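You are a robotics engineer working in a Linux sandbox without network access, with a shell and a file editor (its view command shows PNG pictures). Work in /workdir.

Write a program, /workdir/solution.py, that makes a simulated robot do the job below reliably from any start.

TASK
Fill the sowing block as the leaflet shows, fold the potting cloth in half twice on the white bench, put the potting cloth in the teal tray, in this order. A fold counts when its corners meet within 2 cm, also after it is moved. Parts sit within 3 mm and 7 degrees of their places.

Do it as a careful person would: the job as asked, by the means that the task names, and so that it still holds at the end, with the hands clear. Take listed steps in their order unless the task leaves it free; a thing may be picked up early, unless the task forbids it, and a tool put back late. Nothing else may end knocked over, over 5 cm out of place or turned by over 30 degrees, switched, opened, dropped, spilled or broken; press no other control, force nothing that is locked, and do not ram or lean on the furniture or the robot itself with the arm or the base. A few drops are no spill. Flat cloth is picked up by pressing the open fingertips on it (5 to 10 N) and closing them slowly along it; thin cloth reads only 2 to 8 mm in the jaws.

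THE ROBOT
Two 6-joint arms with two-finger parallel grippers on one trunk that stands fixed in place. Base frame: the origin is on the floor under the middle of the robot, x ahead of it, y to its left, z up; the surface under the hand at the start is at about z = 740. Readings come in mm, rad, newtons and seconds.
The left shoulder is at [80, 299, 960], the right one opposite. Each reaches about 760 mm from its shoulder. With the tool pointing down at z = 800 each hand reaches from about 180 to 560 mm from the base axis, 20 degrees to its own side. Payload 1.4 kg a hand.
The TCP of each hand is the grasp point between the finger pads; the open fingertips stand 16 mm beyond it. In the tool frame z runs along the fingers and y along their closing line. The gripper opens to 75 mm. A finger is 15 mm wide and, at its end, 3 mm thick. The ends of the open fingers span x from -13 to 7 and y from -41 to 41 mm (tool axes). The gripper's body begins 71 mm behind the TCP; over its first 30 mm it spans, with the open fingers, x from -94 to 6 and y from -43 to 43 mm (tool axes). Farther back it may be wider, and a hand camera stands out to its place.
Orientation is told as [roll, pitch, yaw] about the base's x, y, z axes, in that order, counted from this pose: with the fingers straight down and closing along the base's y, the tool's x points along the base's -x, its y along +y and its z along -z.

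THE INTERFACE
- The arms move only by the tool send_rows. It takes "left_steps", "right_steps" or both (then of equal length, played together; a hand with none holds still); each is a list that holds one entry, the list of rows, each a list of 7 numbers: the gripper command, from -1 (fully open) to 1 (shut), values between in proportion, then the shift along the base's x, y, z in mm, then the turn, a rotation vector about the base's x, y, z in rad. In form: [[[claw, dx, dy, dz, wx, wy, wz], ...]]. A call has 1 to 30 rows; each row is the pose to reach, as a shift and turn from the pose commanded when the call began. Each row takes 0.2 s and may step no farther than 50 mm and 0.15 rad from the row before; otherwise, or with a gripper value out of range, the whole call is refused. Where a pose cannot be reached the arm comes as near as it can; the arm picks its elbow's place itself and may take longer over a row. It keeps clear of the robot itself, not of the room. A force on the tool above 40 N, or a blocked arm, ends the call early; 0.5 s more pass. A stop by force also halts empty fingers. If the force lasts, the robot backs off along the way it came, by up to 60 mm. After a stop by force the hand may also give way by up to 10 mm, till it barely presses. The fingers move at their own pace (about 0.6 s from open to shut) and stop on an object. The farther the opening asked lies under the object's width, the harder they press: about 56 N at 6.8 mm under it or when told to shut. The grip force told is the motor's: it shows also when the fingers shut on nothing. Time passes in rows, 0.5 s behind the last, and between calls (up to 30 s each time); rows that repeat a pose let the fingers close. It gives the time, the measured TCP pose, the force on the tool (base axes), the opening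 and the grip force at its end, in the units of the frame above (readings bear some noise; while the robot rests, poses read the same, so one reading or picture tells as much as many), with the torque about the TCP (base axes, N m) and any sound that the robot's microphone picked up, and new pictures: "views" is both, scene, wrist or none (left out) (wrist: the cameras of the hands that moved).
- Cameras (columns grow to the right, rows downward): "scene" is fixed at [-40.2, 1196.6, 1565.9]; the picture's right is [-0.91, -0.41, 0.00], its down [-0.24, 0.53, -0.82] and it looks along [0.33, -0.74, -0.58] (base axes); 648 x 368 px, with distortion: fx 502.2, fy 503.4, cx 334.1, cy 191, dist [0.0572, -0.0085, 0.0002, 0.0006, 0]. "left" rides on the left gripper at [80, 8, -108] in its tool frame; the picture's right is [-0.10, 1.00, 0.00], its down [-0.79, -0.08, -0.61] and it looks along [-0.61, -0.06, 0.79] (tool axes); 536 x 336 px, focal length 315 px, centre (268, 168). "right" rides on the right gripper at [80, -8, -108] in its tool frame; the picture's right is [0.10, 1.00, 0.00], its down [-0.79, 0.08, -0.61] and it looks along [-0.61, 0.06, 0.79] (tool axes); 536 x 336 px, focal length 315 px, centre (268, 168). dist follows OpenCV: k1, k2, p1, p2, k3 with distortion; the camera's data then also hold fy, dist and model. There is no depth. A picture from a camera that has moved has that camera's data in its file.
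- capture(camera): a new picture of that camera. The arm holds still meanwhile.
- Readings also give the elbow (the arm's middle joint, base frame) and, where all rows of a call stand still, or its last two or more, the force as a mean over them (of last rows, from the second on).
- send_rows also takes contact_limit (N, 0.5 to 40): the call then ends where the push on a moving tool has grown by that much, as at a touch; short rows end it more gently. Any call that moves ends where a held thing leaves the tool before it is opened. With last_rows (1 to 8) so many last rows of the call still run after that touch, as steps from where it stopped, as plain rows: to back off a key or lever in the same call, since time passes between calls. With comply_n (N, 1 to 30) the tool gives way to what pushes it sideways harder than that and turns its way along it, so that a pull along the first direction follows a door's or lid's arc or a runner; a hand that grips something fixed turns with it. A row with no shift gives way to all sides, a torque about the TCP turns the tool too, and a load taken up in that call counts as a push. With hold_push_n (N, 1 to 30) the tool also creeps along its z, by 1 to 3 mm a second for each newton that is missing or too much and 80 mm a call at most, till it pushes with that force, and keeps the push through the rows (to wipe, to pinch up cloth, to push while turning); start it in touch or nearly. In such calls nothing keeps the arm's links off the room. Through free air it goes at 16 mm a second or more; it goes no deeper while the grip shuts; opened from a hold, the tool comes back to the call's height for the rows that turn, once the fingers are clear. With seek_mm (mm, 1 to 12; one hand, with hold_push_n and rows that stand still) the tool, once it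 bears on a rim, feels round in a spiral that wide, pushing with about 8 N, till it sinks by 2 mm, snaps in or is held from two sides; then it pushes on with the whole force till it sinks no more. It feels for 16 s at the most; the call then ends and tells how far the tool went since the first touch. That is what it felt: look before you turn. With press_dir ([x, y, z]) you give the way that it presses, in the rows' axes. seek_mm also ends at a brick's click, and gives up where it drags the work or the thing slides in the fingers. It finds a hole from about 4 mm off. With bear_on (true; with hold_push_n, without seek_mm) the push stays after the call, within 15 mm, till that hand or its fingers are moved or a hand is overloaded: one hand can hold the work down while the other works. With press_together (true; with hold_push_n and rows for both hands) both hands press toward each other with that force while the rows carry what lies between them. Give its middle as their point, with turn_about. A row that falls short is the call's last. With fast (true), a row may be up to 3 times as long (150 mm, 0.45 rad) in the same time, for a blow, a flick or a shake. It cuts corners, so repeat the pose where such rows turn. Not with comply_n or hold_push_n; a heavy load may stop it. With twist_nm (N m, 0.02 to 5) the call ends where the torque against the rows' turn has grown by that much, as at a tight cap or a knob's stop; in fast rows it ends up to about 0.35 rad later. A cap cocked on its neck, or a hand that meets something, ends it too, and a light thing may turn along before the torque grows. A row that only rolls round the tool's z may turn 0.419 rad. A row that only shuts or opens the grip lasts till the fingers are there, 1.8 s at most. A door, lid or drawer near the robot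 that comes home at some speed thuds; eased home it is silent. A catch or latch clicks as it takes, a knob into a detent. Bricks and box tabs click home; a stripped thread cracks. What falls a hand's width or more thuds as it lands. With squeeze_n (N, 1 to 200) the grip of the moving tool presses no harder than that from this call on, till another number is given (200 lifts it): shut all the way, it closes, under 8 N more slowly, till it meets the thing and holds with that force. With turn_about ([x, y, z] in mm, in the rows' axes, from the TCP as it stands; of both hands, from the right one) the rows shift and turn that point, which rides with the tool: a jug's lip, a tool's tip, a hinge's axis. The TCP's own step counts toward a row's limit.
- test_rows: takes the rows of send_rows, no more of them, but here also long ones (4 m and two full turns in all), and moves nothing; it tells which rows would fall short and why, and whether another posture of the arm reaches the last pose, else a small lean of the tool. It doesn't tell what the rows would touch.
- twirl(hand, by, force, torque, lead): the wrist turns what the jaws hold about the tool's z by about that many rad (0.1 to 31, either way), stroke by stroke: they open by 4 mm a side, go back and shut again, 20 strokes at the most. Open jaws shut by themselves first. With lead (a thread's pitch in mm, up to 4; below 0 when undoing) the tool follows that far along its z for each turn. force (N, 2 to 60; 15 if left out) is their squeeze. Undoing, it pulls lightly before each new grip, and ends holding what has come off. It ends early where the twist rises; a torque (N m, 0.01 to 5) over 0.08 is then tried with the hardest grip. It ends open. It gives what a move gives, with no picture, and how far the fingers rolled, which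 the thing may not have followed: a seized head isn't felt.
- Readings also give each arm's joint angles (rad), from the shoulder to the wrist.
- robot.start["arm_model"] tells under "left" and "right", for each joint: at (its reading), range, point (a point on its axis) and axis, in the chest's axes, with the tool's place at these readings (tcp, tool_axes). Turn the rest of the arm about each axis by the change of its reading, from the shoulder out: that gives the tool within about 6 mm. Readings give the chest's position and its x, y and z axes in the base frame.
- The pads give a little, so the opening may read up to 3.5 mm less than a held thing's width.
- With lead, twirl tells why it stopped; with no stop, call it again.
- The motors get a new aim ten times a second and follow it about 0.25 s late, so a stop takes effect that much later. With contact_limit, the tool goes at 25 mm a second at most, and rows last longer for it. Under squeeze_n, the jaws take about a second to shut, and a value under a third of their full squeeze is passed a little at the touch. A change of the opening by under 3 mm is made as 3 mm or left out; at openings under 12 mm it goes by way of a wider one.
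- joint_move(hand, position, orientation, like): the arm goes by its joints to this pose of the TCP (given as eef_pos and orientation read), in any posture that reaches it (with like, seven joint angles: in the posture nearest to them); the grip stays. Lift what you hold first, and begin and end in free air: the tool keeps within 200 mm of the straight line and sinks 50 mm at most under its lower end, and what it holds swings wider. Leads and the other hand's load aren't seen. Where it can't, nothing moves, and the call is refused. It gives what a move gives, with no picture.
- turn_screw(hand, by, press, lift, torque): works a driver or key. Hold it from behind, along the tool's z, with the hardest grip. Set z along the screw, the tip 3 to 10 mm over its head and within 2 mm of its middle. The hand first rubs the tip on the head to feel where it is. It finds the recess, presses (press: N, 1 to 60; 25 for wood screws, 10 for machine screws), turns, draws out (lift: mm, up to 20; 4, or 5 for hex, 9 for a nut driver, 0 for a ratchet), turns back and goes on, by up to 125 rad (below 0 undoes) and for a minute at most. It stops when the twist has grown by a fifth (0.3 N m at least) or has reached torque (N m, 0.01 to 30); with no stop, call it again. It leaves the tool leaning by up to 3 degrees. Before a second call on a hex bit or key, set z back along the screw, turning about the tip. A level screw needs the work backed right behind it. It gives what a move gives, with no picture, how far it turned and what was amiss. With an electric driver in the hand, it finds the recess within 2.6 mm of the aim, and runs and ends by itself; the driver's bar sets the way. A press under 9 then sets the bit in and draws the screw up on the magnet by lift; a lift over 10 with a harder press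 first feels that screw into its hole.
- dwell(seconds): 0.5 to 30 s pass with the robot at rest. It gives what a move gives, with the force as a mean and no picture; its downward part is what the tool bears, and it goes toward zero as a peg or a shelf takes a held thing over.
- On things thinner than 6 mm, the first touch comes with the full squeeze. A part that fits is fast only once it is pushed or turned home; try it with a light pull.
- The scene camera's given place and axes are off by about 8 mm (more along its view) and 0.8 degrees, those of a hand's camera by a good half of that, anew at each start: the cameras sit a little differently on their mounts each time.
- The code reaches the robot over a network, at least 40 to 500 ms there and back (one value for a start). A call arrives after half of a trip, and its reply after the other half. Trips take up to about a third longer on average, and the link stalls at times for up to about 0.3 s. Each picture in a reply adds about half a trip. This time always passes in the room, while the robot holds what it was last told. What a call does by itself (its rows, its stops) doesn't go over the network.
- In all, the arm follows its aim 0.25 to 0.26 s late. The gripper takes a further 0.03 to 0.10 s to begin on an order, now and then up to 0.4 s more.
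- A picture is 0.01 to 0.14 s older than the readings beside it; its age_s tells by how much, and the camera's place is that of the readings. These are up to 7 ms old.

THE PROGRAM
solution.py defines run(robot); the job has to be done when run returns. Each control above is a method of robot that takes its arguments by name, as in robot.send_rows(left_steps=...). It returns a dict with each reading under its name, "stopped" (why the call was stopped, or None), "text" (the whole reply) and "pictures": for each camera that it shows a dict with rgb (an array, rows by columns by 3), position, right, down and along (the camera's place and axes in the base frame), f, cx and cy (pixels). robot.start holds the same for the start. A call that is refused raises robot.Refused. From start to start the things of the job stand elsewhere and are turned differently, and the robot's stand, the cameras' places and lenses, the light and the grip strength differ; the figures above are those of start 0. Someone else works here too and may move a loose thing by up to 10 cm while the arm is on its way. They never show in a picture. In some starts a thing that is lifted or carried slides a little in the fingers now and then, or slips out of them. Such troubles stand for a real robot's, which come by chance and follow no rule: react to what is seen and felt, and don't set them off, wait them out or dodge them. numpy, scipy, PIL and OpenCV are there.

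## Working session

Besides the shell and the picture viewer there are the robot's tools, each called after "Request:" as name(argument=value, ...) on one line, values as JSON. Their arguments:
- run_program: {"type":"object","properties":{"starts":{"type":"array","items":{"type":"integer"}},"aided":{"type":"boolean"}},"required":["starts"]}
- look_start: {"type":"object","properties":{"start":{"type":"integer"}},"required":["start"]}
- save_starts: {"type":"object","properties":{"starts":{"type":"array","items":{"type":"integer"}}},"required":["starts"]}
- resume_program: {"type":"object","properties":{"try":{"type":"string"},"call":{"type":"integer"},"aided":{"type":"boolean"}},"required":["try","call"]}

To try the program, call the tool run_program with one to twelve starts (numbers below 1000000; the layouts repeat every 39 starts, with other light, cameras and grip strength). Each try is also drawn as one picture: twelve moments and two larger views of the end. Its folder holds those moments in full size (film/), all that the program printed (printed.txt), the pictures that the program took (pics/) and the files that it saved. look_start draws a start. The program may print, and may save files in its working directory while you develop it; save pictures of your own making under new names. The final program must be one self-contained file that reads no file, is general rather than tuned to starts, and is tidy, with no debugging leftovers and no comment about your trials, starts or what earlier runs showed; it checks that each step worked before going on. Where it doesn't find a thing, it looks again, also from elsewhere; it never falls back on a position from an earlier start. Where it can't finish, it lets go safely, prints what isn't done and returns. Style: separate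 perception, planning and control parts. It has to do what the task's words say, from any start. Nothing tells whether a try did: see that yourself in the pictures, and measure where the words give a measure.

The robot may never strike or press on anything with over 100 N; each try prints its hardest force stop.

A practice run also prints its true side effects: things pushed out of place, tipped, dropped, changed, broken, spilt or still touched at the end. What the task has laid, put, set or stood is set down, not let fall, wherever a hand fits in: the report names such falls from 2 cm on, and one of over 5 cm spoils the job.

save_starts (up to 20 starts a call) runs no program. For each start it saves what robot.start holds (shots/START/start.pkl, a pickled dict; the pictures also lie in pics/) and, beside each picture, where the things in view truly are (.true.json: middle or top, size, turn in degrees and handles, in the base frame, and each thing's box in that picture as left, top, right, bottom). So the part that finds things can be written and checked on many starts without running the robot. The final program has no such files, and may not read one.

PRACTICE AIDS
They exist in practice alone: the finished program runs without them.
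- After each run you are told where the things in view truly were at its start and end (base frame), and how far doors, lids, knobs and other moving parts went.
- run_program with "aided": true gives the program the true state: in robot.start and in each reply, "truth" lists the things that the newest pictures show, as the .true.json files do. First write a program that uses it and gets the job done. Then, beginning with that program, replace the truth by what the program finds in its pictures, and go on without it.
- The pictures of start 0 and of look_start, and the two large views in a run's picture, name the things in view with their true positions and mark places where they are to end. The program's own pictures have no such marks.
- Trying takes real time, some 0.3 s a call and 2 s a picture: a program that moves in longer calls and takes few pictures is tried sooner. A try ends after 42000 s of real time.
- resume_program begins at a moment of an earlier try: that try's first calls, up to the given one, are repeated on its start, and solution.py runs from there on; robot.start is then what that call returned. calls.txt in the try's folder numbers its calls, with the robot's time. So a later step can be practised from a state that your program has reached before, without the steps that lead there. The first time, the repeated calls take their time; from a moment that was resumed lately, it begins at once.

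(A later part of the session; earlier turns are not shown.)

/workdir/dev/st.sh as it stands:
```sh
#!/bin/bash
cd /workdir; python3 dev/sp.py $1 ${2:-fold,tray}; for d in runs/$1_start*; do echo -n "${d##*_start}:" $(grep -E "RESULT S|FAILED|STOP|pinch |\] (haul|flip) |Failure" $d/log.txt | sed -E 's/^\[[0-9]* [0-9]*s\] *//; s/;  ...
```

Request:
run_program(starts=[41,66,68,73,74,75,76,77,82,84,85,88], aided=true)

```text
start 41: the program ran to its end; ended at 2111 s after 920 calls; force stops 0; side effects: none; picture: runs/095_start41/film.png
truly, at the start (base frame, mm): sowing block middle [602.0, 335.0, 754.0], turned -88.0 degrees; red seed tube middle [461.0, 261.0, 769.0], turned 18.0 degrees; yellow seed tube middle [381.0, 247.0, 769.0], turned -112.0 degrees; blue seed tube middle [480.0, 395.0, 769.0], turned -179.0 degrees; green seed tube middle [518.0, 515.0, 769.0], turned -113.0 degrees; purple seed tube middle [424.0, 319.0, 769.0], turned -180.0 degrees; soil tamper middle [424.0, 428.0, 775.0], turned -5.0 degrees; dust blower middle [399.0, 518.0, 782.0], turned 89.0 degrees; leaf brush middle [368.0, 426.0, 781.0], turned -34.0 degrees; dropper bottle middle [464.0, 210.0, 780.0], turned 21.0 degrees; seedling dibber middle [325.0, 114.0, 784.0], turned -52.0 degrees; potting cloth middle [538.0, 19.0, 741.0], its own corners [[355.0, 180.0, 742.0], [369.0, -144.0, 741.0], [712.0, -135.0, 741.0], [698.0, 189.0, 741.0]], 100% lying open; white bench top [648.0, 50.0, 740.0], turned -90.0 degrees; teal tray top [562.0, -343.0, 744.0], turned -69.0 degrees
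truly, at the end (base frame, mm): sowing block middle [607.0, 337.0, 754.0], turned -90.0 degrees; red seed tube middle [637.0, 439.0, 779.0], turned 161.0 degrees; yellow seed tube middle [638.0, 388.0, 779.0], turned -106.0 degrees; blue seed tube middle [638.0, 337.0, 779.0], turned 170.0 degrees; green seed tube middle [638.0, 286.0, 779.0], turned -130.0 degrees; purple seed tube middle [638.0, 235.0, 779.0], turned 171.0 degrees; soil tamper middle [577.0, 439.0, 785.0], turned 10.0 degrees; dust blower middle [577.0, 388.0, 792.0], turned 65.0 degrees; leaf brush middle [577.0, 337.0, 791.0], turned -122.0 degrees; dropper bottle middle [577.0, 287.0, 790.0], turned -38.0 degrees; seedling dibber middle [578.0, 235.0, 794.0], turned 128.0 degrees; potting cloth middle [563.0, -346.0, 749.0], its own corners [[453.0, -313.0, 757.0], [464.0, -310.0, 745.0], [459.0, -308.0, 747.0], [460.0, -305.0, 757.0]], 27% lying open; white bench top [648.0, 50.0, 740.0], turned -90.0 degrees; teal tray top [562.0, -343.0, 744.0], turned -69.0 degrees; teal tray middle [562.0, -343.0, 752.0], turned -69.0 degrees
Done: the block is filled, and the cloth lies in the tray, folded twice.

start 66: the program ran to its end; ended at 1229 s after 645 calls; force stops 0; side effects: none; picture: runs/095_start66/film.png
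truly, at the start (base frame, mm): sowing block middle [557.0, 412.0, 754.0], turned 93.0 degrees; red seed tube middle [377.0, 284.0, 769.0], turned -89.0 degrees; yellow seed tube middle [403.0, 365.0, 769.0], turned 11.0 degrees; blue seed tube middle [375.0, 538.0, 769.0], turned -178.0 degrees; green seed tube middle [289.0, 324.0, 769.0], turned 100.0 degrees; purple seed tube middle [571.0, 218.0, 769.0], turned -6.0 degrees; soil tamper middle [444.0, 559.0, 775.0], turned 8.0 degrees; dust blower middle [279.0, 478.0, 782.0], turned -90.0 degrees; leaf brush middle [443.0, 290.0, 781.0], turned -110.0 degrees; dropper bottle middle [368.0, 417.0, 780.0], turned -166.0 degrees; seedling dibber middle [308.0, 231.0, 784.0], turned -82.0 degrees; potting cloth middle [402.0, 34.0, 741.0], its own corners [[220.0, 195.0, 742.0], [233.0, -128.0, 741.0], [576.0, -120.0, 741.0], [562.0, 203.0, 741.0]], 100% lying open; white bench top [548.0, 50.0, 740.0], turned -90.0 degrees; teal tray top [436.0, -298.0, 744.0], turned -105.0 degrees; teal tray middle [436.0, -298.0, 752.0], turned -105.0 degrees
truly, at the end (base frame, mm): sowing block middle [557.0, 412.0, 754.0], turned 93.0 degrees; red seed tube middle [534.0, 308.0, 779.0], turned -144.0 degrees; yellow seed tube middle [531.0, 359.0, 779.0], turned -43.0 degrees; soil tamper middle [592.0, 311.0, 785.0], turned -35.0 degrees; dust blower middle [590.0, 363.0, 792.0], turned -141.0 degrees; leaf brush middle [587.0, 414.0, 791.0], turned -45.0 degrees; dropper bottle middle [584.0, 465.0, 790.0], turned -119.0 degrees; seedling dibber middle [581.0, 515.0, 794.0], turned -15.0 degrees; potting cloth middle [427.0, -302.0, 749.0], its own corners [[351.0, -219.0, 757.0], [359.0, -219.0, 745.0], [357.0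, -216.0, 747.0], [366.0, -208.0, 749.0]], 26% lying open; white bench top [548.0, 50.0, 740.0], turned -90.0 degrees; teal tray top [436.0, -298.0, 744.0], turned -105.0 degrees; teal tray middle [436.0, -298.0, 752.0], turned -105.0 degrees
Done: the block is filled, and the cloth lies in the tray, folded twice.

start 68: the program ran to its end; ended at 1097 s after 635 calls; force stops 0; side effects: none; picture: runs/095_start68/film.png
truly, at the start (base frame, mm): sowing block middle [637.0, 342.0, 754.0], turned 97.0 degrees; red seed tube middle [397.0, 334.0, 769.0], turned -167.0 degrees; yellow seed tube middle [481.0, 250.0, 769.0], turned -12.0 degrees; blue seed tube middle [505.0, 405.0, 769.0], turned -85.0 degrees; green seed tube middle [359.0, 245.0, 769.0], turned 8.0 degrees; purple seed tube middle [490.0, 174.0, 769.0], turned 57.0 degrees; soil tamper middle [513.0, 461.0, 775.0], turned -177.0 degrees; dust blower middle [489.0, 547.0, 782.0], turned -145.0 degrees; leaf brush middle [295.0, 200.0, 781.0], turned -11.0 degrees; dropper bottle middle [313.0, 475.0, 780.0], turned 128.0 degrees; seedling dibber middle [335.0, 401.0, 784.0], turned -1.0 degrees; potting cloth middle [460.0, -25.0, 741.0], its own corners [[270.0, 127.0, 742.0], [299.0, -195.0, 741.0], [641.0, -171.0, 741.0], [612.0, 151.0, 741.0]], 100% lying open; white bench top [598.0, 0.0, 740.0], turned -90.0 degrees; teal tray top [571.0, -371.0, 744.0], turned -63.0 degrees
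truly, at the end (base frame, mm): sowing block middle [637.0, 342.0, 754.0], turned 97.0 degrees; red seed tube middle [621.0, 236.0, 779.0], turned 152.0 degrees; yellow seed tube middle [615.0, 288.0, 779.0], turned 3.0 degrees; purple seed tube middle [596.0, 440.0, 779.0], turned 88.0 degrees; dropper bottle middle [661.0, 396.0, 790.0], turned 83.0 degrees; seedling dibber middle [654.0, 447.0, 794.0], turned -36.0 degrees; potting cloth middle [574.0, -370.0, 749.0], its own corners [[470.0, -330.0, 758.0], [475.0, -333.0, 745.0], [472.0, -331.0, 747.0], [475.0, -326.0, 757.0]], 26% lying open; teal tray top [571.0, -371.0, 744.0], turned -63.0 degrees; teal tray middle [571.0, -371.0, 752.0], turned -63.0 degrees; black point tile middle [301.0, 906.0, 766.0], turned -90.0 degrees
Done: the block is filled, and the cloth lies in the tray, folded twice.

start 73: the program ran to its end; ended at 1064 s after 616 calls; force stops 0; side effects: none; picture: runs/095_start73/film.png
truly, at the start (base frame, mm): sowing block middle [552.0, 298.0, 754.0], turned -108.0 degrees; red seed tube middle [350.0, 113.0, 769.0], turned -55.0 degrees; yellow seed tube middle [346.0, 356.0, 769.0], turned 138.0 degrees; blue seed tube middle [270.0, 115.0, 769.0], turned 20.0 degrees; green seed tube middle [519.0, 120.0, 769.0], turned 120.0 degrees; purple seed tube middle [293.0, 182.0, 769.0], turned 92.0 degrees; soil tamper middle [260.0, 335.0, 775.0], turned 61.0 degrees; dust blower middle [286.0, 239.0, 782.0], turned 53.0 degrees; leaf brush middle [413.0, 127.0, 781.0], turned -17.0 degrees; dropper bottle middle [405.0, 400.0, 780.0], turned 161.0 degrees; seedling dibber middle [260.0, 394.0, 784.0], turned -57.0 degrees; potting cloth middle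 [470.0, -95.0, 741.0], its own corners [[288.0, 67.0, 742.0], [300.0, -257.0, 741.0], [643.0, -250.0, 741.0], [631.0, 73.0, 741.0]], 100% lying open; white bench top [548.0, -50.0, 740.0], turned -90.0 degrees
truly, at the end (base frame, mm): sowing block middle [552.0, 298.0, 754.0], turned -108.0 degrees; red seed tube middle [613.0, 386.0, 779.0], turned -33.0 degrees; yellow seed tube middle [597.0, 338.0, 779.0], turned 151.0 degrees; blue seed tube middle [582.0, 289.0, 779.0], turned 91.0 degrees; green seed tube middle [566.0, 240.0, 779.0], turned -165.0 degrees; soil tamper middle [555.0, 404.0, 785.0], turned -7.0 degrees; dust blower middle [540.0, 355.0, 792.0], turned 115.0 degrees; leaf brush middle [524.0, 307.0, 791.0], turned 81.0 degrees; potting cloth middle [488.0, -443.0, 749.0], its own corners [[383.0, -398.0, 759.0], [397.0, -392.0, 745.0], [390.0, -392.0, 747.0], [392.0, -389.0, 758.0]], 27% lying open; white bench top [548.0, -50.0, 740.0], turned -90.0 degrees; teal tray top [488.0, -444.0, 744.0], turned -73.0 degrees; teal tray middle [488.0, -444.0, 752.0], turned -73.0 degrees; black point tile middle [251.0, 856.0, 766.0], turned -90.0 degrees
Done: the block is filled, and the cloth lies in the tray, folded twice.

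start 74: the program ran to its end; ended at 1204 s after 647 calls; force stops 0; side effects: none; picture: runs/095_start74/film.png
truly, at the start (base frame, mm): sowing block middle [615.0, 282.0, 754.0], turned -87.0 degrees; red seed tube middle [407.0, 166.0, 769.0], turned -108.0 degrees; yellow seed tube middle [448.0, 335.0, 769.0], turned 117.0 degrees; blue seed tube middle [468.0, 280.0, 769.0], turned -165.0 degrees; green seed tube middle [422.0, 436.0, 769.0], turned -95.0 degrees; purple seed tube middle [387.0, 318.0, 769.0], turned -21.0 degrees; soil tamper middle [352.0, 211.0, 775.0], turned 78.0 degrees; dust blower middle [475.0, 445.0, 782.0], turned 37.0 degrees; leaf brush middle [506.0, 138.0, 781.0], turned 80.0 degrees; dropper bottle middle [452.0, 113.0, 780.0], turned 25.0 degrees; seedling dibber middle [455.0, 224.0, 784.0], turned 104.0 degrees; potting cloth middle [503.0, -106.0, 741.0], its own corners [[317.0, 51.0, 742.0], [338.0, -272.0, 741.0], [680.0, -256.0, 741.0], [659.0, 67.0, 741.0]], 100% lying open; white bench top [648.0, -50.0, 740.0], turned -90.0 degrees; teal tray top [642.0, -395.0, 744.0], turned -97.0 degrees
truly, at the end (base frame, mm): sowing block middle [616.0, 282.0, 754.0], turned -87.0 degrees; red seed tube middle [641.0, 385.0, 779.0], turned -88.0 degrees; yellow seed tube middle [643.0, 333.0, 779.0], turned 116.0 degrees; blue seed tube middle [646.0, 283.0, 779.0], turned -164.0 degrees; green seed tube middle [649.0, 233.0, 779.0], turned -103.0 degrees; purple seed tube middle [652.0, 181.0, 779.0], turned -26.0 degrees; soil tamper middle [580.0, 382.0, 785.0], turned 135.0 degrees; dust blower middle [583.0, 331.0, 792.0], turned 21.0 degrees; leaf brush middle [585.0, 281.0,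 791.0], turned 38.0 degrees; dropper bottle middle [589.0, 228.0, 790.0], turned -66.0 degrees; seedling dibber middle [591.0, 179.0, 794.0], turned 102.0 degrees; potting cloth middle [644.0, -398.0, 749.0], its own corners [[572.0, -310.0, 759.0], [579.0, -314.0, 745.0], [577.0, -311.0, 747.0], [583.0, -306.0, 757.0]], 27% lying open; white bench top [648.0, -50.0, 740.0], turned -90.0 degrees; teal tray top [642.0, -395.0, 744.0], turned -97.0 degrees
Done: the block is filled, and the cloth lies in the tray, folded twice.

start 75: the program ran to its end; ended at 1237 s after 665 calls; force stops 0; side effects: none; picture: runs/095_start75/film.png
truly, at the start (base frame, mm): sowing block middle [524.0, 271.0, 754.0], turned -84.0 degrees; red seed tube middle [383.0, 399.0, 769.0], turned -159.0 degrees; yellow seed tube middle [320.0, 288.0, 769.0], turned 5.0 degrees; blue seed tube middle [409.0, 105.0, 769.0], turned -79.0 degrees; green seed tube middle [193.0, 143.0, 769.0], turned 104.0 degrees; purple seed tube middle [233.0, 201.0, 769.0], turned 11.0 degrees; soil tamper middle [316.0, 351.0, 775.0], turned -52.0 degrees; dust blower middle [383.0, 463.0, 782.0], turned -12.0 degrees; leaf brush middle [327.0, 168.0, 781.0], turned 36.0 degrees; dropper bottle middle [381.0, 204.0, 780.0], turned 161.0 degrees; seedling dibber middle [255.0, 285.0, 784.0], turned -66.0 degrees; potting cloth middle [371.0, -94.0, 741.0], its own corners [[182.0, 59.0, 742.0], [209.0, -263.0, 741.0], [551.0, -241.0, 741.0], [524.0, 82.0, 741.0]], 100% lying open; white bench top [498.0, -50.0, 740.0], turned -90.0 degrees; teal tray middle [344.0, -428.0, 752.0], turned -83.0 degrees
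truly, at the end (base frame, mm): sowing block middle [524.0, 271.0, 754.0], turned -84.0 degrees; red seed tube middle [544.0, 376.0, 779.0], turned -116.0 degrees; yellow seed tube middle [549.0, 326.0, 779.0], turned 110.0 degrees; green seed tube middle [559.0, 224.0, 779.0], turned 105.0 degrees; potting cloth middle [340.0, -428.0, 750.0], its own corners [[243.0, -370.0, 758.0], [249.0, -374.0, 745.0], [246.0, -371.0, 747.0], [251.0, -364.0, 756.0]], 26% lying open; white bench top [498.0, -50.0, 740.0], turned -90.0 degrees; teal tray top [344.0, -428.0, 744.0], turned -83.0 degrees; teal tray middle [344.0, -428.0, 752.0], turned -83.0 degrees
Done: the block is filled, and the cloth lies in the tray, folded twice.

start 76: the program ran to its end; ended at 1092 s after 597 calls; force stops 0; side effects: none; picture: runs/095_start76/film.png
truly, at the start (base frame, mm): sowing block middle [576.0, 251.0, 754.0], turned -100.0 degrees; red seed tube middle [450.0, 265.0, 769.0], turned 115.0 degrees; yellow seed tube middle [321.0, 118.0, 769.0], turned -106.0 degrees; blue seed tube middle [338.0, 189.0, 769.0], turned -131.0 degrees; green seed tube middle [401.0, 112.0, 769.0], turned 33.0 degrees; purple seed tube middle [263.0, 215.0, 769.0], turned -99.0 degrees; soil tamper middle [563.0, 439.0, 775.0], turned 41.0 degrees; dust blower middle [442.0, 178.0, 782.0], turned 168.0 degrees; leaf brush middle [391.0, 241.0, 781.0], turned 97.0 degrees; dropper bottle middle [444.0, 347.0, 780.0], turned -24.0 degrees; seedling dibber middle [355.0, 326.0, 784.0], turned 140.0 degrees; potting cloth middle [446.0, -93.0, 741.0], its own corners [[258.0, 62.0, 742.0], [282.0, -261.0, 741.0], [625.0, -242.0, 741.0], [601.0, 81.0, 741.0]], 100%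 lying open; white bench top [548.0, -50.0, 740.0], turned -90.0 degrees; sowing leaflet middle [782.0, 250.0, 873.0], turned -90.0 degrees
truly, at the end (base frame, mm): sowing block middle [576.0, 251.0, 754.0], turned -100.0 degrees; red seed tube middle [624.0, 346.0, 779.0], turned 145.0 degrees; yellow seed tube middle [615.0, 296.0, 779.0], turned -42.0 degrees; soil tamper middle [564.0, 358.0, 785.0], turned 52.0 degrees; dust blower middle [556.0, 307.0, 792.0], turned -174.0 degrees; seedling dibber middle [528.0, 157.0, 794.0], turned 117.0 degrees; potting cloth middle [520.0, -428.0, 749.0], its own corners [[408.0, -406.0, 759.0], [417.0, -405.0, 745.0], [413.0, -402.0, 747.0], [415.0, -395.0, 756.0]], 27% lying open; white bench top [548.0, -50.0, 740.0], turned -90.0 degrees; teal tray top [513.0, -425.0, 744.0], turned -58.0 degrees; teal tray middle [513.0, -425.0, 752.0], turned -58.0 degrees
Done: the block is filled, and the cloth lies in the tray, folded twice.

start 77: the program ran to its end; ended at 1261 s after 645 calls; force stops 0; side effects: none; picture: runs/095_start77/film.png
truly, at the start (base frame, mm): sowing block middle [637.0, 417.0, 754.0], turned -99.0 degrees; red seed tube middle [459.0, 276.0, 769.0], turned -59.0 degrees; yellow seed tube middle [335.0, 236.0, 769.0], turned -31.0 degrees; blue seed tube middle [480.0, 399.0, 769.0], turned 23.0 degrees; green seed tube middle [419.0, 175.0, 769.0], turned 8.0 degrees; purple seed tube middle [473.0, 458.0, 769.0], turned 39.0 degrees; soil tamper middle [399.0, 267.0, 775.0], turned -106.0 degrees; dust blower middle [390.0, 547.0, 782.0], turned -163.0 degrees; leaf brush middle [562.0, 173.0, 781.0], turned -5.0 degrees; dropper bottle middle [334.0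, 450.0, 780.0], turned 123.0 degrees; seedling dibber middle [323.0, 158.0, 784.0], turned -140.0 degrees; potting cloth middle [488.0, -31.0, 741.0], its own corners [[305.0, 130.0, 742.0], [319.0, -194.0, 741.0], [662.0, -185.0, 741.0], [648.0, 139.0, 741.0]], 100% lying open; white bench top [598.0, 0.0, 740.0], turned -90.0 degrees; teal tray top [565.0, -406.0, 744.0], turned -94.0 degrees
truly, at the end (base frame, mm): sowing block middle [637.0, 418.0, 754.0], turned -99.0 degrees; red seed tube middle [683.0, 514.0, 779.0], turned 3.0 degrees; yellow seed tube middle [675.0, 463.0, 779.0], turned 8.0 degrees; blue seed tube middle [666.0, 413.0, 779.0], turned 21.0 degrees; green seed tube middle [659.0, 362.0, 779.0], turned 23.0 degrees; purple seed tube middle [652.0, 312.0, 779.0], turned 7.0 degrees; soil tamper middle [623.0, 523.0, 785.0], turned -99.0 degrees; dust blower middle [614.0, 473.0, 792.0], turned 177.0 degrees; leaf brush middle [607.0, 422.0, 791.0], turned 73.0 degrees; dropper bottle middle [600.0, 373.0, 790.0], turned 142.0 degrees; seedling dibber middle [591.0, 322.0, 794.0], turned -109.0 degrees; potting cloth middle [551.0, -394.0, 750.0], its own corners [[479.0, -313.0, 751.0], [474.0, -355.0, 745.0], [459.0, -337.0, 745.0], [458.0, -324.0, 763.0]], 29% lying open; white bench top [598.0, 0.0, 740.0], turned -90.0 degrees; teal tray top [565.0, -406.0, 744.0], turned -94.0 degrees; teal tray middle [565.0, -406.0, 752.0], turned -94.0 degrees
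Done: the block is filled, and the cloth lies in the tray, folded twice.

start 82: the program ran to its end; ended at 1332 s after 667 calls; force stops 0; side effects: none; picture: runs/095_start82/film.png
truly, at the start (base frame, mm): sowing block middle [640.0, 317.0, 754.0], turned 103.0 degrees; red seed tube middle [322.0, 334.0, 769.0], turned -155.0 degrees; yellow seed tube middle [511.0, 337.0, 769.0], turned -98.0 degrees; blue seed tube middle [417.0, 260.0, 769.0], turned -171.0 degrees; green seed tube middle [488.0, 155.0, 769.0], turned 128.0 degrees; purple seed tube middle [367.0, 372.0, 769.0], turned -169.0 degrees; soil tamper middle [490.0, 445.0, 775.0], turned -178.0 degrees; dust blower middle [432.0, 391.0, 782.0], turned -17.0 degrees; leaf brush middle [383.0, 324.0, 781.0], turned 15.0 degrees; dropper bottle middle [510.0, 256.0, 780.0], turned -64.0 degrees; seedling dibber middle [381.0, 465.0, 784.0], turned -51.0 degrees; potting cloth middle [552.0, -37.0, 741.0], its own corners [[358.0, 109.0, 742.0], [396.0, -212.0, 741.0], [737.0, -177.0, 741.0], [699.0, 144.0, 741.0]], 100% lying open; white bench top [648.0, 0.0, 740.0], turned -90.0 degrees; teal tray top [618.0, -393.0, 744.0], turned -75.0 degrees
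truly, at the end (base frame, mm): sowing block middle [639.0, 316.0, 754.0], turned 103.0 degrees; red seed tube middle [633.0, 209.0, 779.0], turned 108.0 degrees; yellow seed tube middle [622.0, 259.0, 779.0], turned -117.0 degrees; blue seed tube middle [611.0, 308.0, 779.0], turned -144.0 degrees; green seed tube middle [599.0, 358.0, 779.0], turned 152.0 degrees; purple seed tube middle [588.0, 408.0, 779.0], turned 110.0 degrees; soil tamper middle [692.0, 222.0, 785.0], turned 170.0 degrees; dust blower middle [679.0, 273.0, 792.0], turned -53.0 degrees; leaf brush middle [668.0, 323.0, 791.0], turned 15.0 degrees; dropper bottle middle [657.0, 372.0, 790.0], turned -41.0 degrees; seedling dibber middle [646.0, 422.0, 794.0], turned -67.0 degrees; potting cloth middle [620.0, -392.0, 749.0], its own corners [[523.0, -336.0, 757.0], [528.0, -340.0, 745.0], [526.0, -335.0, 747.0], [529.0, -329.0, 755.0]], 27% lying open; white bench top [648.0, 0.0, 740.0], turned -90.0 degrees; teal tray top [618.0, -393.0, 744.0], turned -75.0 degrees; teal tray middle [618.0, -393.0, 752.0], turned -75.0 degrees
Done: the block is filled, and the cloth lies in the tray, folded twice.

start 84: the program ran to its end; ended at 1267 s after 657 calls; force stops 0; side effects: none; picture: runs/095_start84/film.png
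truly, at the start (base frame, mm): sowing block middle [507.0, 291.0, 754.0], turned 82.0 degrees; red seed tube middle [374.0, 280.0, 769.0], turned -150.0 degrees; yellow seed tube middle [202.0, 419.0, 769.0], turned -90.0 degrees; blue seed tube middle [238.0, 252.0, 769.0], turned 122.0 degrees; green seed tube middle [447.0, 540.0, 769.0], turned 35.0 degrees; purple seed tube middle [292.0, 488.0, 769.0], turned -60.0 degrees; soil tamper middle [458.0, 467.0, 775.0], turned 24.0 degrees; dust blower middle [205.0, 484.0, 782.0], turned 3.0 degrees; leaf brush middle [390.0, 346.0, 781.0], turned -120.0 degrees; dropper bottle middle [319.0, 289.0, 780.0], turned 119.0 degrees; seedling dibber middle [331.0, 183.0, 784.0], turned -120.0 degrees; potting cloth middle [368.0, -44.0, 741.0], its own corners [[191.0, 123.0, 742.0], [193.0, -200.0, 741.0], [536.0, -204.0, 741.0], [534.0, 119.0, 741.0]], 100% lying open; white bench top [498.0, 0.0, 740.0], turned -90.0 degrees; teal tray top [467.0, -382.0, 744.0], turned -116.0 degrees
truly, at the end (base frame, mm): sowing block middle [507.0, 291.0, 754.0], turned 82.0 degrees; red seed tube middle [464.0, 193.0, 779.0], turned 158.0 degrees; yellow seed tube middle [471.0, 244.0, 779.0], turned -158.0 degrees; blue seed tube middle [479.0, 295.0, 779.0], turned 166.0 degrees; green seed tube middle [486.0, 345.0, 779.0], turned 79.0 degrees; purple seed tube middle [492.0, 395.0, 779.0], turned -87.0 degrees; soil tamper middle [524.0, 185.0, 785.0], turned -32.0 degrees; dust blower middle [531.0, 237.0, 792.0], turned -15.0 degrees; leaf brush middle [537.0, 287.0, 791.0], turned -39.0 degrees; dropper bottle middle [545.0, 336.0, 790.0], turned 97.0 degrees; seedling dibber middle [551.0, 388.0, 794.0], turned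 -87.0 degrees; potting cloth middle [460.0, -383.0, 749.0], its own corners [[409.0, -279.0, 755.0], [412.0, -289.0, 745.0], [410.0, -286.0, 747.0], [420.0, -280.0, 756.0]], 27% lying open; white bench top [498.0, 0.0, 740.0], turned -90.0 degrees; teal tray top [467.0, -382.0, 744.0], turned -116.0 degrees; teal tray middle [467.0, -382.0, 752.0], turned -116.0 degrees
Done: the block is filled, and the cloth lies in the tray, folded twice.

start 85: the program ran to its end; ended at 1109 s after 674 calls; force stops 0; side effects: none; picture: runs/095_start85/film.png
truly, at the start (base frame, mm): sowing block middle [617.0, 265.0, 754.0], turned -76.0 degrees; red seed tube middle [300.0, 316.0, 769.0], turned 81.0 degrees; yellow seed tube middle [475.0, 266.0, 769.0], turned 94.0 degrees; blue seed tube middle [442.0, 224.0, 769.0], turned -95.0 degrees; green seed tube middle [427.0, 299.0, 769.0], turned 68.0 degrees; purple seed tube middle [488.0, 97.0, 769.0], turned -180.0 degrees; soil tamper middle [314.0, 243.0, 775.0], turned -94.0 degrees; dust blower middle [444.0, 363.0, 782.0], turned 163.0 degrees; leaf brush middle [475.0, 55.0, 782.0], turned 112.0 degrees; dropper bottle middle [449.0, 424.0, 780.0], turned 45.0 degrees; seedling dibber middle [393.0, 209.0, 784.0], turned -109.0 degrees; potting cloth middle [532.0, -113.0, 741.0], its own corners [[361.0, 59.0, 742.0], [352.0, -264.0, 741.0], [694.0, -278.0, 741.0], [701.0, 45.0, 741.0]], 100% lying open; white bench top [598.0, -100.0, 740.0], turned -90.0 degrees; teal tray top [419.0, -476.0, 744.0], turned -95.0 degrees; black point tile middle [301.0, 806.0, 766.0], turned -90.0 degrees
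truly, at the end (base frame, mm): sowing block middle [617.0, 265.0, 754.0], turned -76.0 degrees; red seed tube middle [622.0, 371.0, 779.0], turned 135.0 degrees; yellow seed tube middle [635.0, 322.0, 779.0], turned 111.0 degrees; blue seed tube middle [646.0, 272.0, 779.0], turned -56.0 degrees; green seed tube middle [659.0, 223.0, 779.0], turned 80.0 degrees; purple seed tube middle [672.0, 173.0, 779.0], turned -86.0 degrees; soil tamper middle [563.0, 357.0, 785.0], turned -45.0 degrees; dust blower middle [575.0, 307.0, 792.0], turned -145.0 degrees; leaf brush middle [589.0, 258.0, 791.0], turned 93.0 degrees; dropper bottle middle [601.0, 209.0, 790.0], turned -32.0 degrees; seedling dibber middle [612.0, 159.0, 794.0], turned -108.0 degrees; potting cloth middle [415.0, -477.0, 749.0], its own corners [[328.0, -402.0, 758.0], [339.0, -405.0, 745.0], [337.0, -400.0, 747.0], [338.0, -399.0, 758.0]], 27% lying open; white bench top [598.0, -100.0, 740.0], turned -90.0 degrees; teal tray top [419.0, -476.0, 744.0], turned -95.0 degrees; teal tray middle [419.0, -476.0, 752.0], turned -95.0 degrees
Done: the block is filled, and the cloth lies in the tray, folded twice.

start 88: the program ran to its end; ended at 1520 s after 727 calls; force stops 0; side effects: none; picture: runs/095_start88/film.png
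truly, at the start (base frame, mm): sowing block middle [654.0, 307.0, 754.0], turned -89.0 degrees; red seed tube middle [458.0, 360.0, 769.0], turned -51.0 degrees; yellow seed tube middle [438.0, 460.0, 769.0], turned 93.0 degrees; blue seed tube middle [549.0, 376.0, 769.0], turned 30.0 degrees; green seed tube middle [401.0, 335.0, 769.0], turned 91.0 degrees; purple seed tube middle [388.0, 422.0, 769.0], turned -106.0 degrees; soil tamper middle [553.0, 217.0, 775.0], turned -178.0 degrees; dust blower middle [352.0, 210.0, 782.0], turned 31.0 degrees; leaf brush middle [555.0, 131.0, 781.0], turned 130.0 degrees; dropper bottle middle [345.0, 124.0, 780.0], turned -105.0 degrees; seedling dibber middle [463.0, 202.0, 784.0], turned -110.0 degrees; potting cloth middle [584.0, -90.0, 741.0], its own corners [[400.0, 69.0, 742.0], [417.0, -254.0, 741.0], [760.0, -241.0, 741.0], [740.0, 78.0, 752.0]], 100% lying open; white bench top [648.0, -50.0, 740.0], turned -90.0 degrees; teal tray top [594.0, -419.0, 744.0], turned -84.0 degrees
truly, at the end (base frame, mm): sowing block middle [655.0, 306.0, 754.0], turned -89.0 degrees; red seed tube middle [682.0, 409.0, 779.0], turned -70.0 degrees; yellow seed tube middle [683.0, 357.0, 779.0], turned 67.0 degrees; blue seed tube middle [685.0, 306.0, 779.0], turned -8.0 degrees; green seed tube middle [686.0, 256.0, 779.0], turned 80.0 degrees; purple seed tube middle [686.0, 205.0, 779.0], turned -164.0 degrees; soil tamper middle [623.0, 408.0, 785.0], turned -158.0 degrees; dust blower middle [624.0, 356.0, 792.0], turned 53.0 degrees; leaf brush middle [624.0, 305.0, 791.0], turned 149.0 degrees; dropper bottle middle [625.0, 255.0, 790.0], turned -117.0 degrees; seedling dibber middle [627.0, 204.0, 794.0],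 turned -106.0 degrees; potting cloth middle [605.0, -429.0, 749.0], its own corners [[521.0, -349.0, 752.0], [552.0, -348.0, 745.0], [534.0, -351.0, 745.0], [538.0, -332.0, 751.0]], 29% lying open; white bench top [648.0, -50.0, 740.0], turned -90.0 degrees; teal tray top [594.0, -419.0, 744.0], turned -84.0 degrees; teal tray middle [594.0, -419.0, 752.0], turned -84.0 degrees
Done: the block is filled, and the cloth lies in the tray, folded twice.
```

```bash
cd /workdir; ls; wc -l src/*; cd dev; ./st.sh 095 fold,tray,patted 2>&1 | cut -c1-220 | head -80
```

```text
__pycache__
dev
log.txt
pics
runs
shots
solution.py
src
start0
toy
view
   157 src/00_head.py
   154 src/10_things.py
    90 src/12_parts.py
   318 src/20_see.py
   111 src/25_seeparts.py
    94 src/28_seecloth.py
   135 src/40_plan.py
   167 src/44_grasps.py
   454 src/46_folds.py
   174 src/60_control.py
    79 src/64_press.py
   207 src/70_survey.py
   200 src/74_fill.py
    95 src/76_watch.py
   209 src/78_fold.py
    21 src/90_run.py
  2665 total
41   g4.1/4.7 | fold 13/8 -1,3,9 2,-4,10 -3,-4,-2 | G2.5 | tray 17/11 -3,7,10 3,-2,10 -3,-4,-2 | patted 17/11 -6,-5,10 1,3,10 5,-2,-2
66   g3.7/3.4 | fold 24/24 -10,4,8 11,-9,2 -2,-3,-2 | G4.1 | tray 22/19 -5,4,12 10,-8,2 -2,-4,-2 | patted 20/19 -6,-3,10 9,8,2 2,-3,-2
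68   g3.9/3.2 | fold 14/7 1,-1,10 3,-5,10 -3,-2,-2 | G2.0 | tray 15/7 1,1,12 4,-4,10 -3,-2,-2 | patted 14/7 -2,1,11 3,5,10 3,-2,-2
73   g4.1/3.2 | fold 21/16 -8,6,13 0,-4,14 0,-8,-1 | G1.9 | tray 22/15 -6,8,14 1,-3,13 -2,-7,-2 | patted 21/15 -7,-6,12 2,3,11 7,0,-2
74   g4.8/4.0 | fold 18/9 2,0,15 5,-7,13 -1,-4,-2 | G4.0 | tray 19/12 -3,5,16 3,-6,13 -3,-3,-2 | patted 16/12 -5,1,12 6,5,10 2,-3,-2
75   g4.7/3.2 | fold 16/11 5,-6,12 7,-7,9 -3,-3,-2 | G3.1 | tray 16/11 1,3,12 6,-6,9 -3,-2,-2 | patted 15/10 -3,1,11 5,7,9 3,-3,-2
76   g4.0/4.7 | fold 14/8 0,2,11 4,-5,10 -3,-2,-2 | G2.5 | tray 18/13 -2,7,13 5,-4,9 -4,-2,-2 | patted 17/13 -5,-4,12 2,7,9 4,-3,-2
77   g2.5/2.1 | G1.4 | tray 43/42 22,-22,6 13,0,18 -19,-13,0 | patted 43/42 20,24,6 -1,13,18 15,-18,0
82   g2.9/3.1 | fold 14/10 -2,1,11 4,-4,8 -6,-2,-2 | G2.1 | tray 16/11 -2,3,13 5,-4,9 -5,-1,-2 | patted 15/11 -3,-1,10 3,6,8 2,-5,-2
84   g4.1/3.8 | fold 18/14 5,2,11 11,-8,10 -1,-3,-2 | G2.8 | tray 16/12 5,4,10 9,-7,10 -2,-3,-2 | patted 16/12 -1,7,8 10,6,9 2,-3,-2
85   g3.7/3.7 | fold 17/8 0,5,13 1,-2,11 -4,-2,-2 | G3.0 | tray 19/11 -3,9,13 0,-1,13 -5,-2,-2 | patted 17/11 -9,-2,11 1,1,11 2,-5,-2
88   g3.8/12.2 | fold 35/34 -12,14,8 1,3,3 4,-16,0 | G1.9 | tray 33/31 0,13,10 19,0,6 6,-17,0 | patted 32/31 -13,2,7 4,19,6 18,3,0
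41: lostl lostl p[2.5 2.5] S6 S7 flip0.3 p[4.8 8.7] p[4.8 8.5] p[4.8 4.8] haul0.9 ; 66: p[2.4 2.0] S9 S9 S9 flip0.2 p[8.2 6.8] p[7.5 3.4] p[4.8 3.4] haul0.8 ; 68: p[2.5 2.2] S8 S9 flip0.3 p[4.0 3.4] haul0.5 ; 73: p[2.4 2
```

```bash
cd /workdir; cat src/78_fold.py; cat src/90_run.py
```

```text
class Folding:
    """Folds the cloth twice and takes it to the tray."""

    HOLDING = 0.7

    def __init__(self, workplace):
        self.workplace, self.body, self.watch = workplace, workplace.body, Watch(workplace)
        self.arms, self.rigs = self.body.arms, [arm.rig for arm in self.body.arms]
        self.cloth, self.holders, self.hauls = None, [], 0

    def find(self, outline=None, frame=None):
        """See where the cloth is now: as expected in a new shape or frame, or else as it was."""
        expected = [] if frame is None else [(outline or self.cloth.outline, frame)]
        self.cloth = self.watch.find_cloth(*expected, (self.cloth.outline, self.cloth.frame))

    def hover(self, courses, gaps):
        """Bring the hands above the cloth, one after the other, and down to the second pose of their courses."""
        for arm in self.arms:
            if len(courses) > 1 or arm not in courses:
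                self.workplace.park(arm)
        for (arm, course), gap in zip(courses.items(), gaps):
            self.body.travel(arm, arm.rig.joints_for(course[0]), gap)
        if not self.body.follow_all({arm: course[1:2] for arm, course in courses.items()}, 20, rest=1):
            raise Setback("the hands do not get down to the cloth")
        if not self.watch.unmoved(courses, self.cloth):
            raise Setback("the cloth is not where it was")

    def carry(self, courses, step, **options):
        """Move the hands that have gripped the cloth, and check that they still have it."""
        self.holders = list(courses)
        done = self.body.follow_all(courses, step, **options)
        if min(arm.gap for arm in courses) < self.HOLDING:
            raise Setback("the cloth is not in the fingers")
        if not done and not self.body.follow_all({arm: course[-1:] for arm, course in courses.items()}, step / 2, **options):
            raise Setback("the hands are stopped on their way")

    def let_go(self, gap=25.0):
        arms, self.holders = self.holders, []
        self.body.play({arm: arm.wanted[None] for arm in arms}, dict.fromkeys(arms, gap), rest=1, touching=True)
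        self.body.follow_all({arm: leaving(arm.goal) for arm in arms}, 12)

    def back_off(self):
        """Lower and let go whatever the hands still have of the cloth, and raise them."""
        if self.holders:
            drop = min(apply(arm.goal, Hand.TIP * UP)[2] for arm in self.holders) - Tray.RIM - 5
            self.body.follow_all({arm: [shifted(arm.goal, -max(drop, 0) * UP)] for arm in self.holders}, 12, touching=True)
            self.let_go()
        self.body.follow_all({arm: [shifted(arm.goal, max(CARRY_HEIGHT + 15 - arm.goal[2, 3], 0) * UP)] for arm in self.arms}, 15)

    def persist(self, step, complaint):
        """Repeat a step, which is told the number of the attempt, till it tells that it is done."""
        for attempt in range(9):
            try:
                if step(attempt):
                    return
            except Setback as setback:
                say('SETBACK',setback); SHOT('setback')  # DEV
                self.back_off()
                self.find()
        raise Failure(complaint)

    def slide(self, goal, leeway):
        """Take the cloth toward a place and yaw, as far as an arm can, and see where it has got to.

        Where it would brush against things, it is only turned, or only taken to where there is room for that.
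        """
        site, place = self.watch.site, place_of(self.cloth.frame)
        roomy = site.roomy_place(place, np.linalg.norm(self.cloth.outline.half) + 30)
        for aim, slack in ((goal, leeway), ([*roomy, goal[2]], [25, 25, leeway[2]]), ([*roomy, place[2]], leeway)):
            slide, strain = best_slide(site, self.rigs, self.cloth, np.array(aim), np.array(slack))
            if strain < 1.7:
                break
        say('slide',self.rigs.index(slide.rig),round(strain,1),np.round(goal/np.array([1,1,DEG])),np.round(slide.values/[1,1,DEG,1,1,DEG,DEG,DEG]))  # DEV
        if strain > 2.5:
            raise Failure("no hand can shift the cloth")
        arm = self.arms[self.rigs.index(slide.rig)]
        ends = slide.tools(slide.values, np.array([0.0, 1.0]))
        tools = slide.tools(slide.values, np.linspace(0, 1, len(poses_between(*ends, 7, 0.06)) + 1))
        self.hover({arm: shifted(tools[0], np.outer([110, 45], UP))}, [Hand.OPEN])
        press = Press.onto(self.body, {arm: tools[0]}, 6)
        press.slide(arm, tools)
        press.ease()
        self.back_off()
        self.find(frame=frame_at(slide.values, slide.values[2]))
        SHOT('slid')  # DEV

    def worth_sliding(self, strain, goal, leeway):
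        """Whether the cloth should go to a better place, rather than be worked on with this strain."""
        off = goal - place_of(self.cloth.frame)
        return strain > 2 or (np.abs([*off[:2], wrap(off[2])]) > leeway).any()

    def drape(self, drape):
        def courses(stations):
            return dict(zip(self.arms, drape.tools(drape.values, stations)))

        self.hover(courses(drape.STATIONS[:2]), [drape.GAP] * 2)
        Press.onto(self.body, {arm: course[0] for arm, course in courses(drape.STATIONS[2:3]).items()}, drape.FORCE).pinch_up()
        lift = drape.between(2, (12,))
        self.carry(courses(lift[:1]), 8, touching=True, rest=1)
        self.carry(courses(np.r_[lift[1:], drape.between(3, (22,))]), 45)
        self.carry(courses(drape.between(4, (3, 3, 4, 12, 3))), 45)
        self.let_go()

    def fold_once(self):
        def step(attempt):
            drape = Drape(self.watch.site, self.rigs, self.cloth)
            strain = drape.plan()
            say('drape',round(strain,1),np.round(drape.values/np.r_[1,1,[DEG]*11]).astype(int).tolist())  # DEV
            if strain > 1 + min(0.2 * attempt, 1) or abs(place_of(self.cloth.frame)[2]) > 13 * DEG:
                self.slide(np.array([max(self.watch.edge + 180, 460), -40, 0]), [15, 100, 8 * DEG])
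            else:
                self.drape(drape)
                self.find(Cloth.STRIP, drape.strip)
                SHOT('fold')  # DEV
            return self.cloth.outline is Cloth.STRIP

        self.cloth = self.watch.survey()
        SHOT('start')  # DEV
        self.persist(step, "the open cloth does not get folded")

    def flip(self, flip):
        def courses(first, last):
            return {arm: flip.tools(flip.values, hand)[first:last + 1] for hand, arm in enumerate(self.arms)}

        self.hover(courses(flip.ABOVE, flip.NEAR), [pinch.gap for pinch in flip.PINCHES])
        press = Press.onto(self.body, {arm: course[0] for arm, course in courses(flip.ON, flip.ON).items()}, flip.FORCE)
        SHOT('press')  # DEV
        press.pinch({arm: partial(flip.closing, hand) for hand, arm in enumerate(self.arms)})
        self.carry(courses(flip.RAISED, flip.RAISED), 20, touching=True, rest=1)
        SHOT('pinched')  # DEV
        self.carry(courses(flip.RISING, flip.HANGING), 20, rest=1)
        for station in (flip.OVER, flip.DOWN):
            self.carry(courses(station, station), 12, rest=1)
            flip.plan_end(self.watch.far_end(flip.ends(flip.values)[1]))
            say('end',np.round(place_of(flip.far)/[1,1,DEG],1),np.round(flip.values[[10,11,12,19,20,21]]/DEG)); SHOT('in')  # DEV
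        self.carry(courses(flip.DOWN, flip.LAID), 15, rest=1)
        SHOT('laid')  # DEV
        self.holders = []
        self.body.follow_all(courses(flip.OPENED, flip.OPENED), 6, dict.fromkeys(self.arms, flip.OPENING), touching=True, rest=1)
        self.body.follow_all(courses(flip.STROKED, flip.STROKED), 8, touching=True, rest=1)
        press = Press(self.body, {arm: course[0] for arm, course in courses(flip.PRESSED, flip.PRESSED).items()}, flip.FORCE)
        SHOT('under')  # DEV
        press.ease()
        self.body.follow_all(courses(flip.CLEAR, flip.CLEAR), 15)

    def fold_again(self):
        def step(attempt):
            flip = Flip(self.watch.site, self.rigs, self.cloth)
            strain = flip.plan() if abs(wrap(place_of(self.cloth.frame)[2] - goal[2])) < 20 * DEG else np.inf
            say('flip',round(strain,1),strain<99 and np.round(flip.values/np.r_[1,1,DEG,1,[DEG]*18]).astype(int).tolist())  # DEV
            if strain > 0.8 + 0.15 * attempt and self.worth_sliding(strain, goal, leeway):
                self.slide(goal, leeway)
            else:
                self.flip(flip)
                self.find(Cloth.PACKET, flip.packet)
                SHOT('fold')  # DEV
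            return self.cloth.outline is Cloth.PACKET

        goal, leeway = Flip(self.watch.site, self.rigs, self.cloth).best_place(), [12, 12, 5 * DEG]
        self.persist(step, "the cloth does not get folded a second time")

    def haul(self, haul):
        arm, tools = self.workplace.right, haul.tools(haul.values)
        self.hover({arm: tools[:haul.ON]}, [haul.GAP])
        on, shut = tools[[haul.ON, haul.SHUT]]
        self.body.follow(arm, [shifted(on, 5 * UP)], 10, rest=1)
        self.body.settle(arm, shifted(on, 5 * UP), Hand.TIP * UP, 1.5, 2)
        self.body.follow(arm, [on], 5, touching=True)
        closing = nudged(on, np.outer(np.linspace(0.1, 1, 10), twist_between(on, shut)))
        SHOT('beak')  # DEV
        self.body.play({arm: arm.rig.joints_for(closing)}, {arm: 0.0}, rest=4, touching=True, squeeze_n=5)
        self.holders, self.hauls = [arm], self.hauls + 1
        if self.body.grip(arm, 0.0) < haul.THINNEST:
            raise Setback("the fold is not in the fingers")
        SHOT('gripped')  # DEV
        self.carry({arm: tools[haul.RAISED:haul.OVER]}, 12)
        self.carry({arm: tools[haul.OVER:]}, 12)
        SHOT('in')  # DEV
        self.let_go(haul.OPENING)

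    def pat(self):
        arm, pat = self.workplace.right, Pat(self.watch.site, self.rigs[1], self.cloth)
        if pat.plan() < 2:
            tools = pat.tools(pat.values)
            self.hover({arm: tools}, [pat.GAP])
            Press.onto(self.body, {arm: tools[-1]}, pat.FORCE).ease()
            self.back_off()
        SHOT('patted')  # DEV

    def put_away(self):
        def step(attempt):
            if self.watch.in_tray(self.cloth):
                self.pat()
                return True
            haul = Haul(self.watch.site, self.rigs[1], self.cloth, deeper=2.5 * min(self.hauls, 4))
            strain = haul.plan()
            say('haul',round(strain,1),np.round(haul.values/np.r_[1,1,DEG,1,[DEG]*5]).astype(int).tolist())  # DEV
            goal, leeway = Haul(self.watch.site, self.rigs[1], self.cloth).best_place(), [20, 20, 6 * DEG]
            if strain > 1 + min(0.25 * attempt, 1) and self.worth_sliding(strain, goal, leeway):
                self.slide(goal, leeway)
            else:
                self.haul(haul)
                self.find(frame=haul.ends(haul.values)[1])
                SHOT('tray')  # DEV
            return False

        self.persist(step, "the cloth does not get into the tray")


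def run(robot):
    workplace = Workplace(robot)
    filling, folding = Filling(workplace), Folding(workplace)
    steps = {"fill the sowing block": (filling.run, filling.back_off),
             "fold the cloth in half": (folding.fold_once, folding.back_off),
             "fold it in half again": (folding.fold_again, folding.back_off),
             "put the cloth in the teal tray": (folding.put_away, folding.back_off)}
    for count, (step, back_off) in enumerate(steps.values()):
        try:
            step()
        except Exception as trouble:
            say('FAILED',traceback.format_exc())  # DEV
            print(f"Stopped: {trouble}. Not done: {'; '.join(list(steps)[count:])}.")
            back_off()
            break
    else:
        print("Done: the block is filled, and the cloth lies in the tray, folded twice.")
    for arm in workplace.body.arms:
        workplace.park(arm)
```

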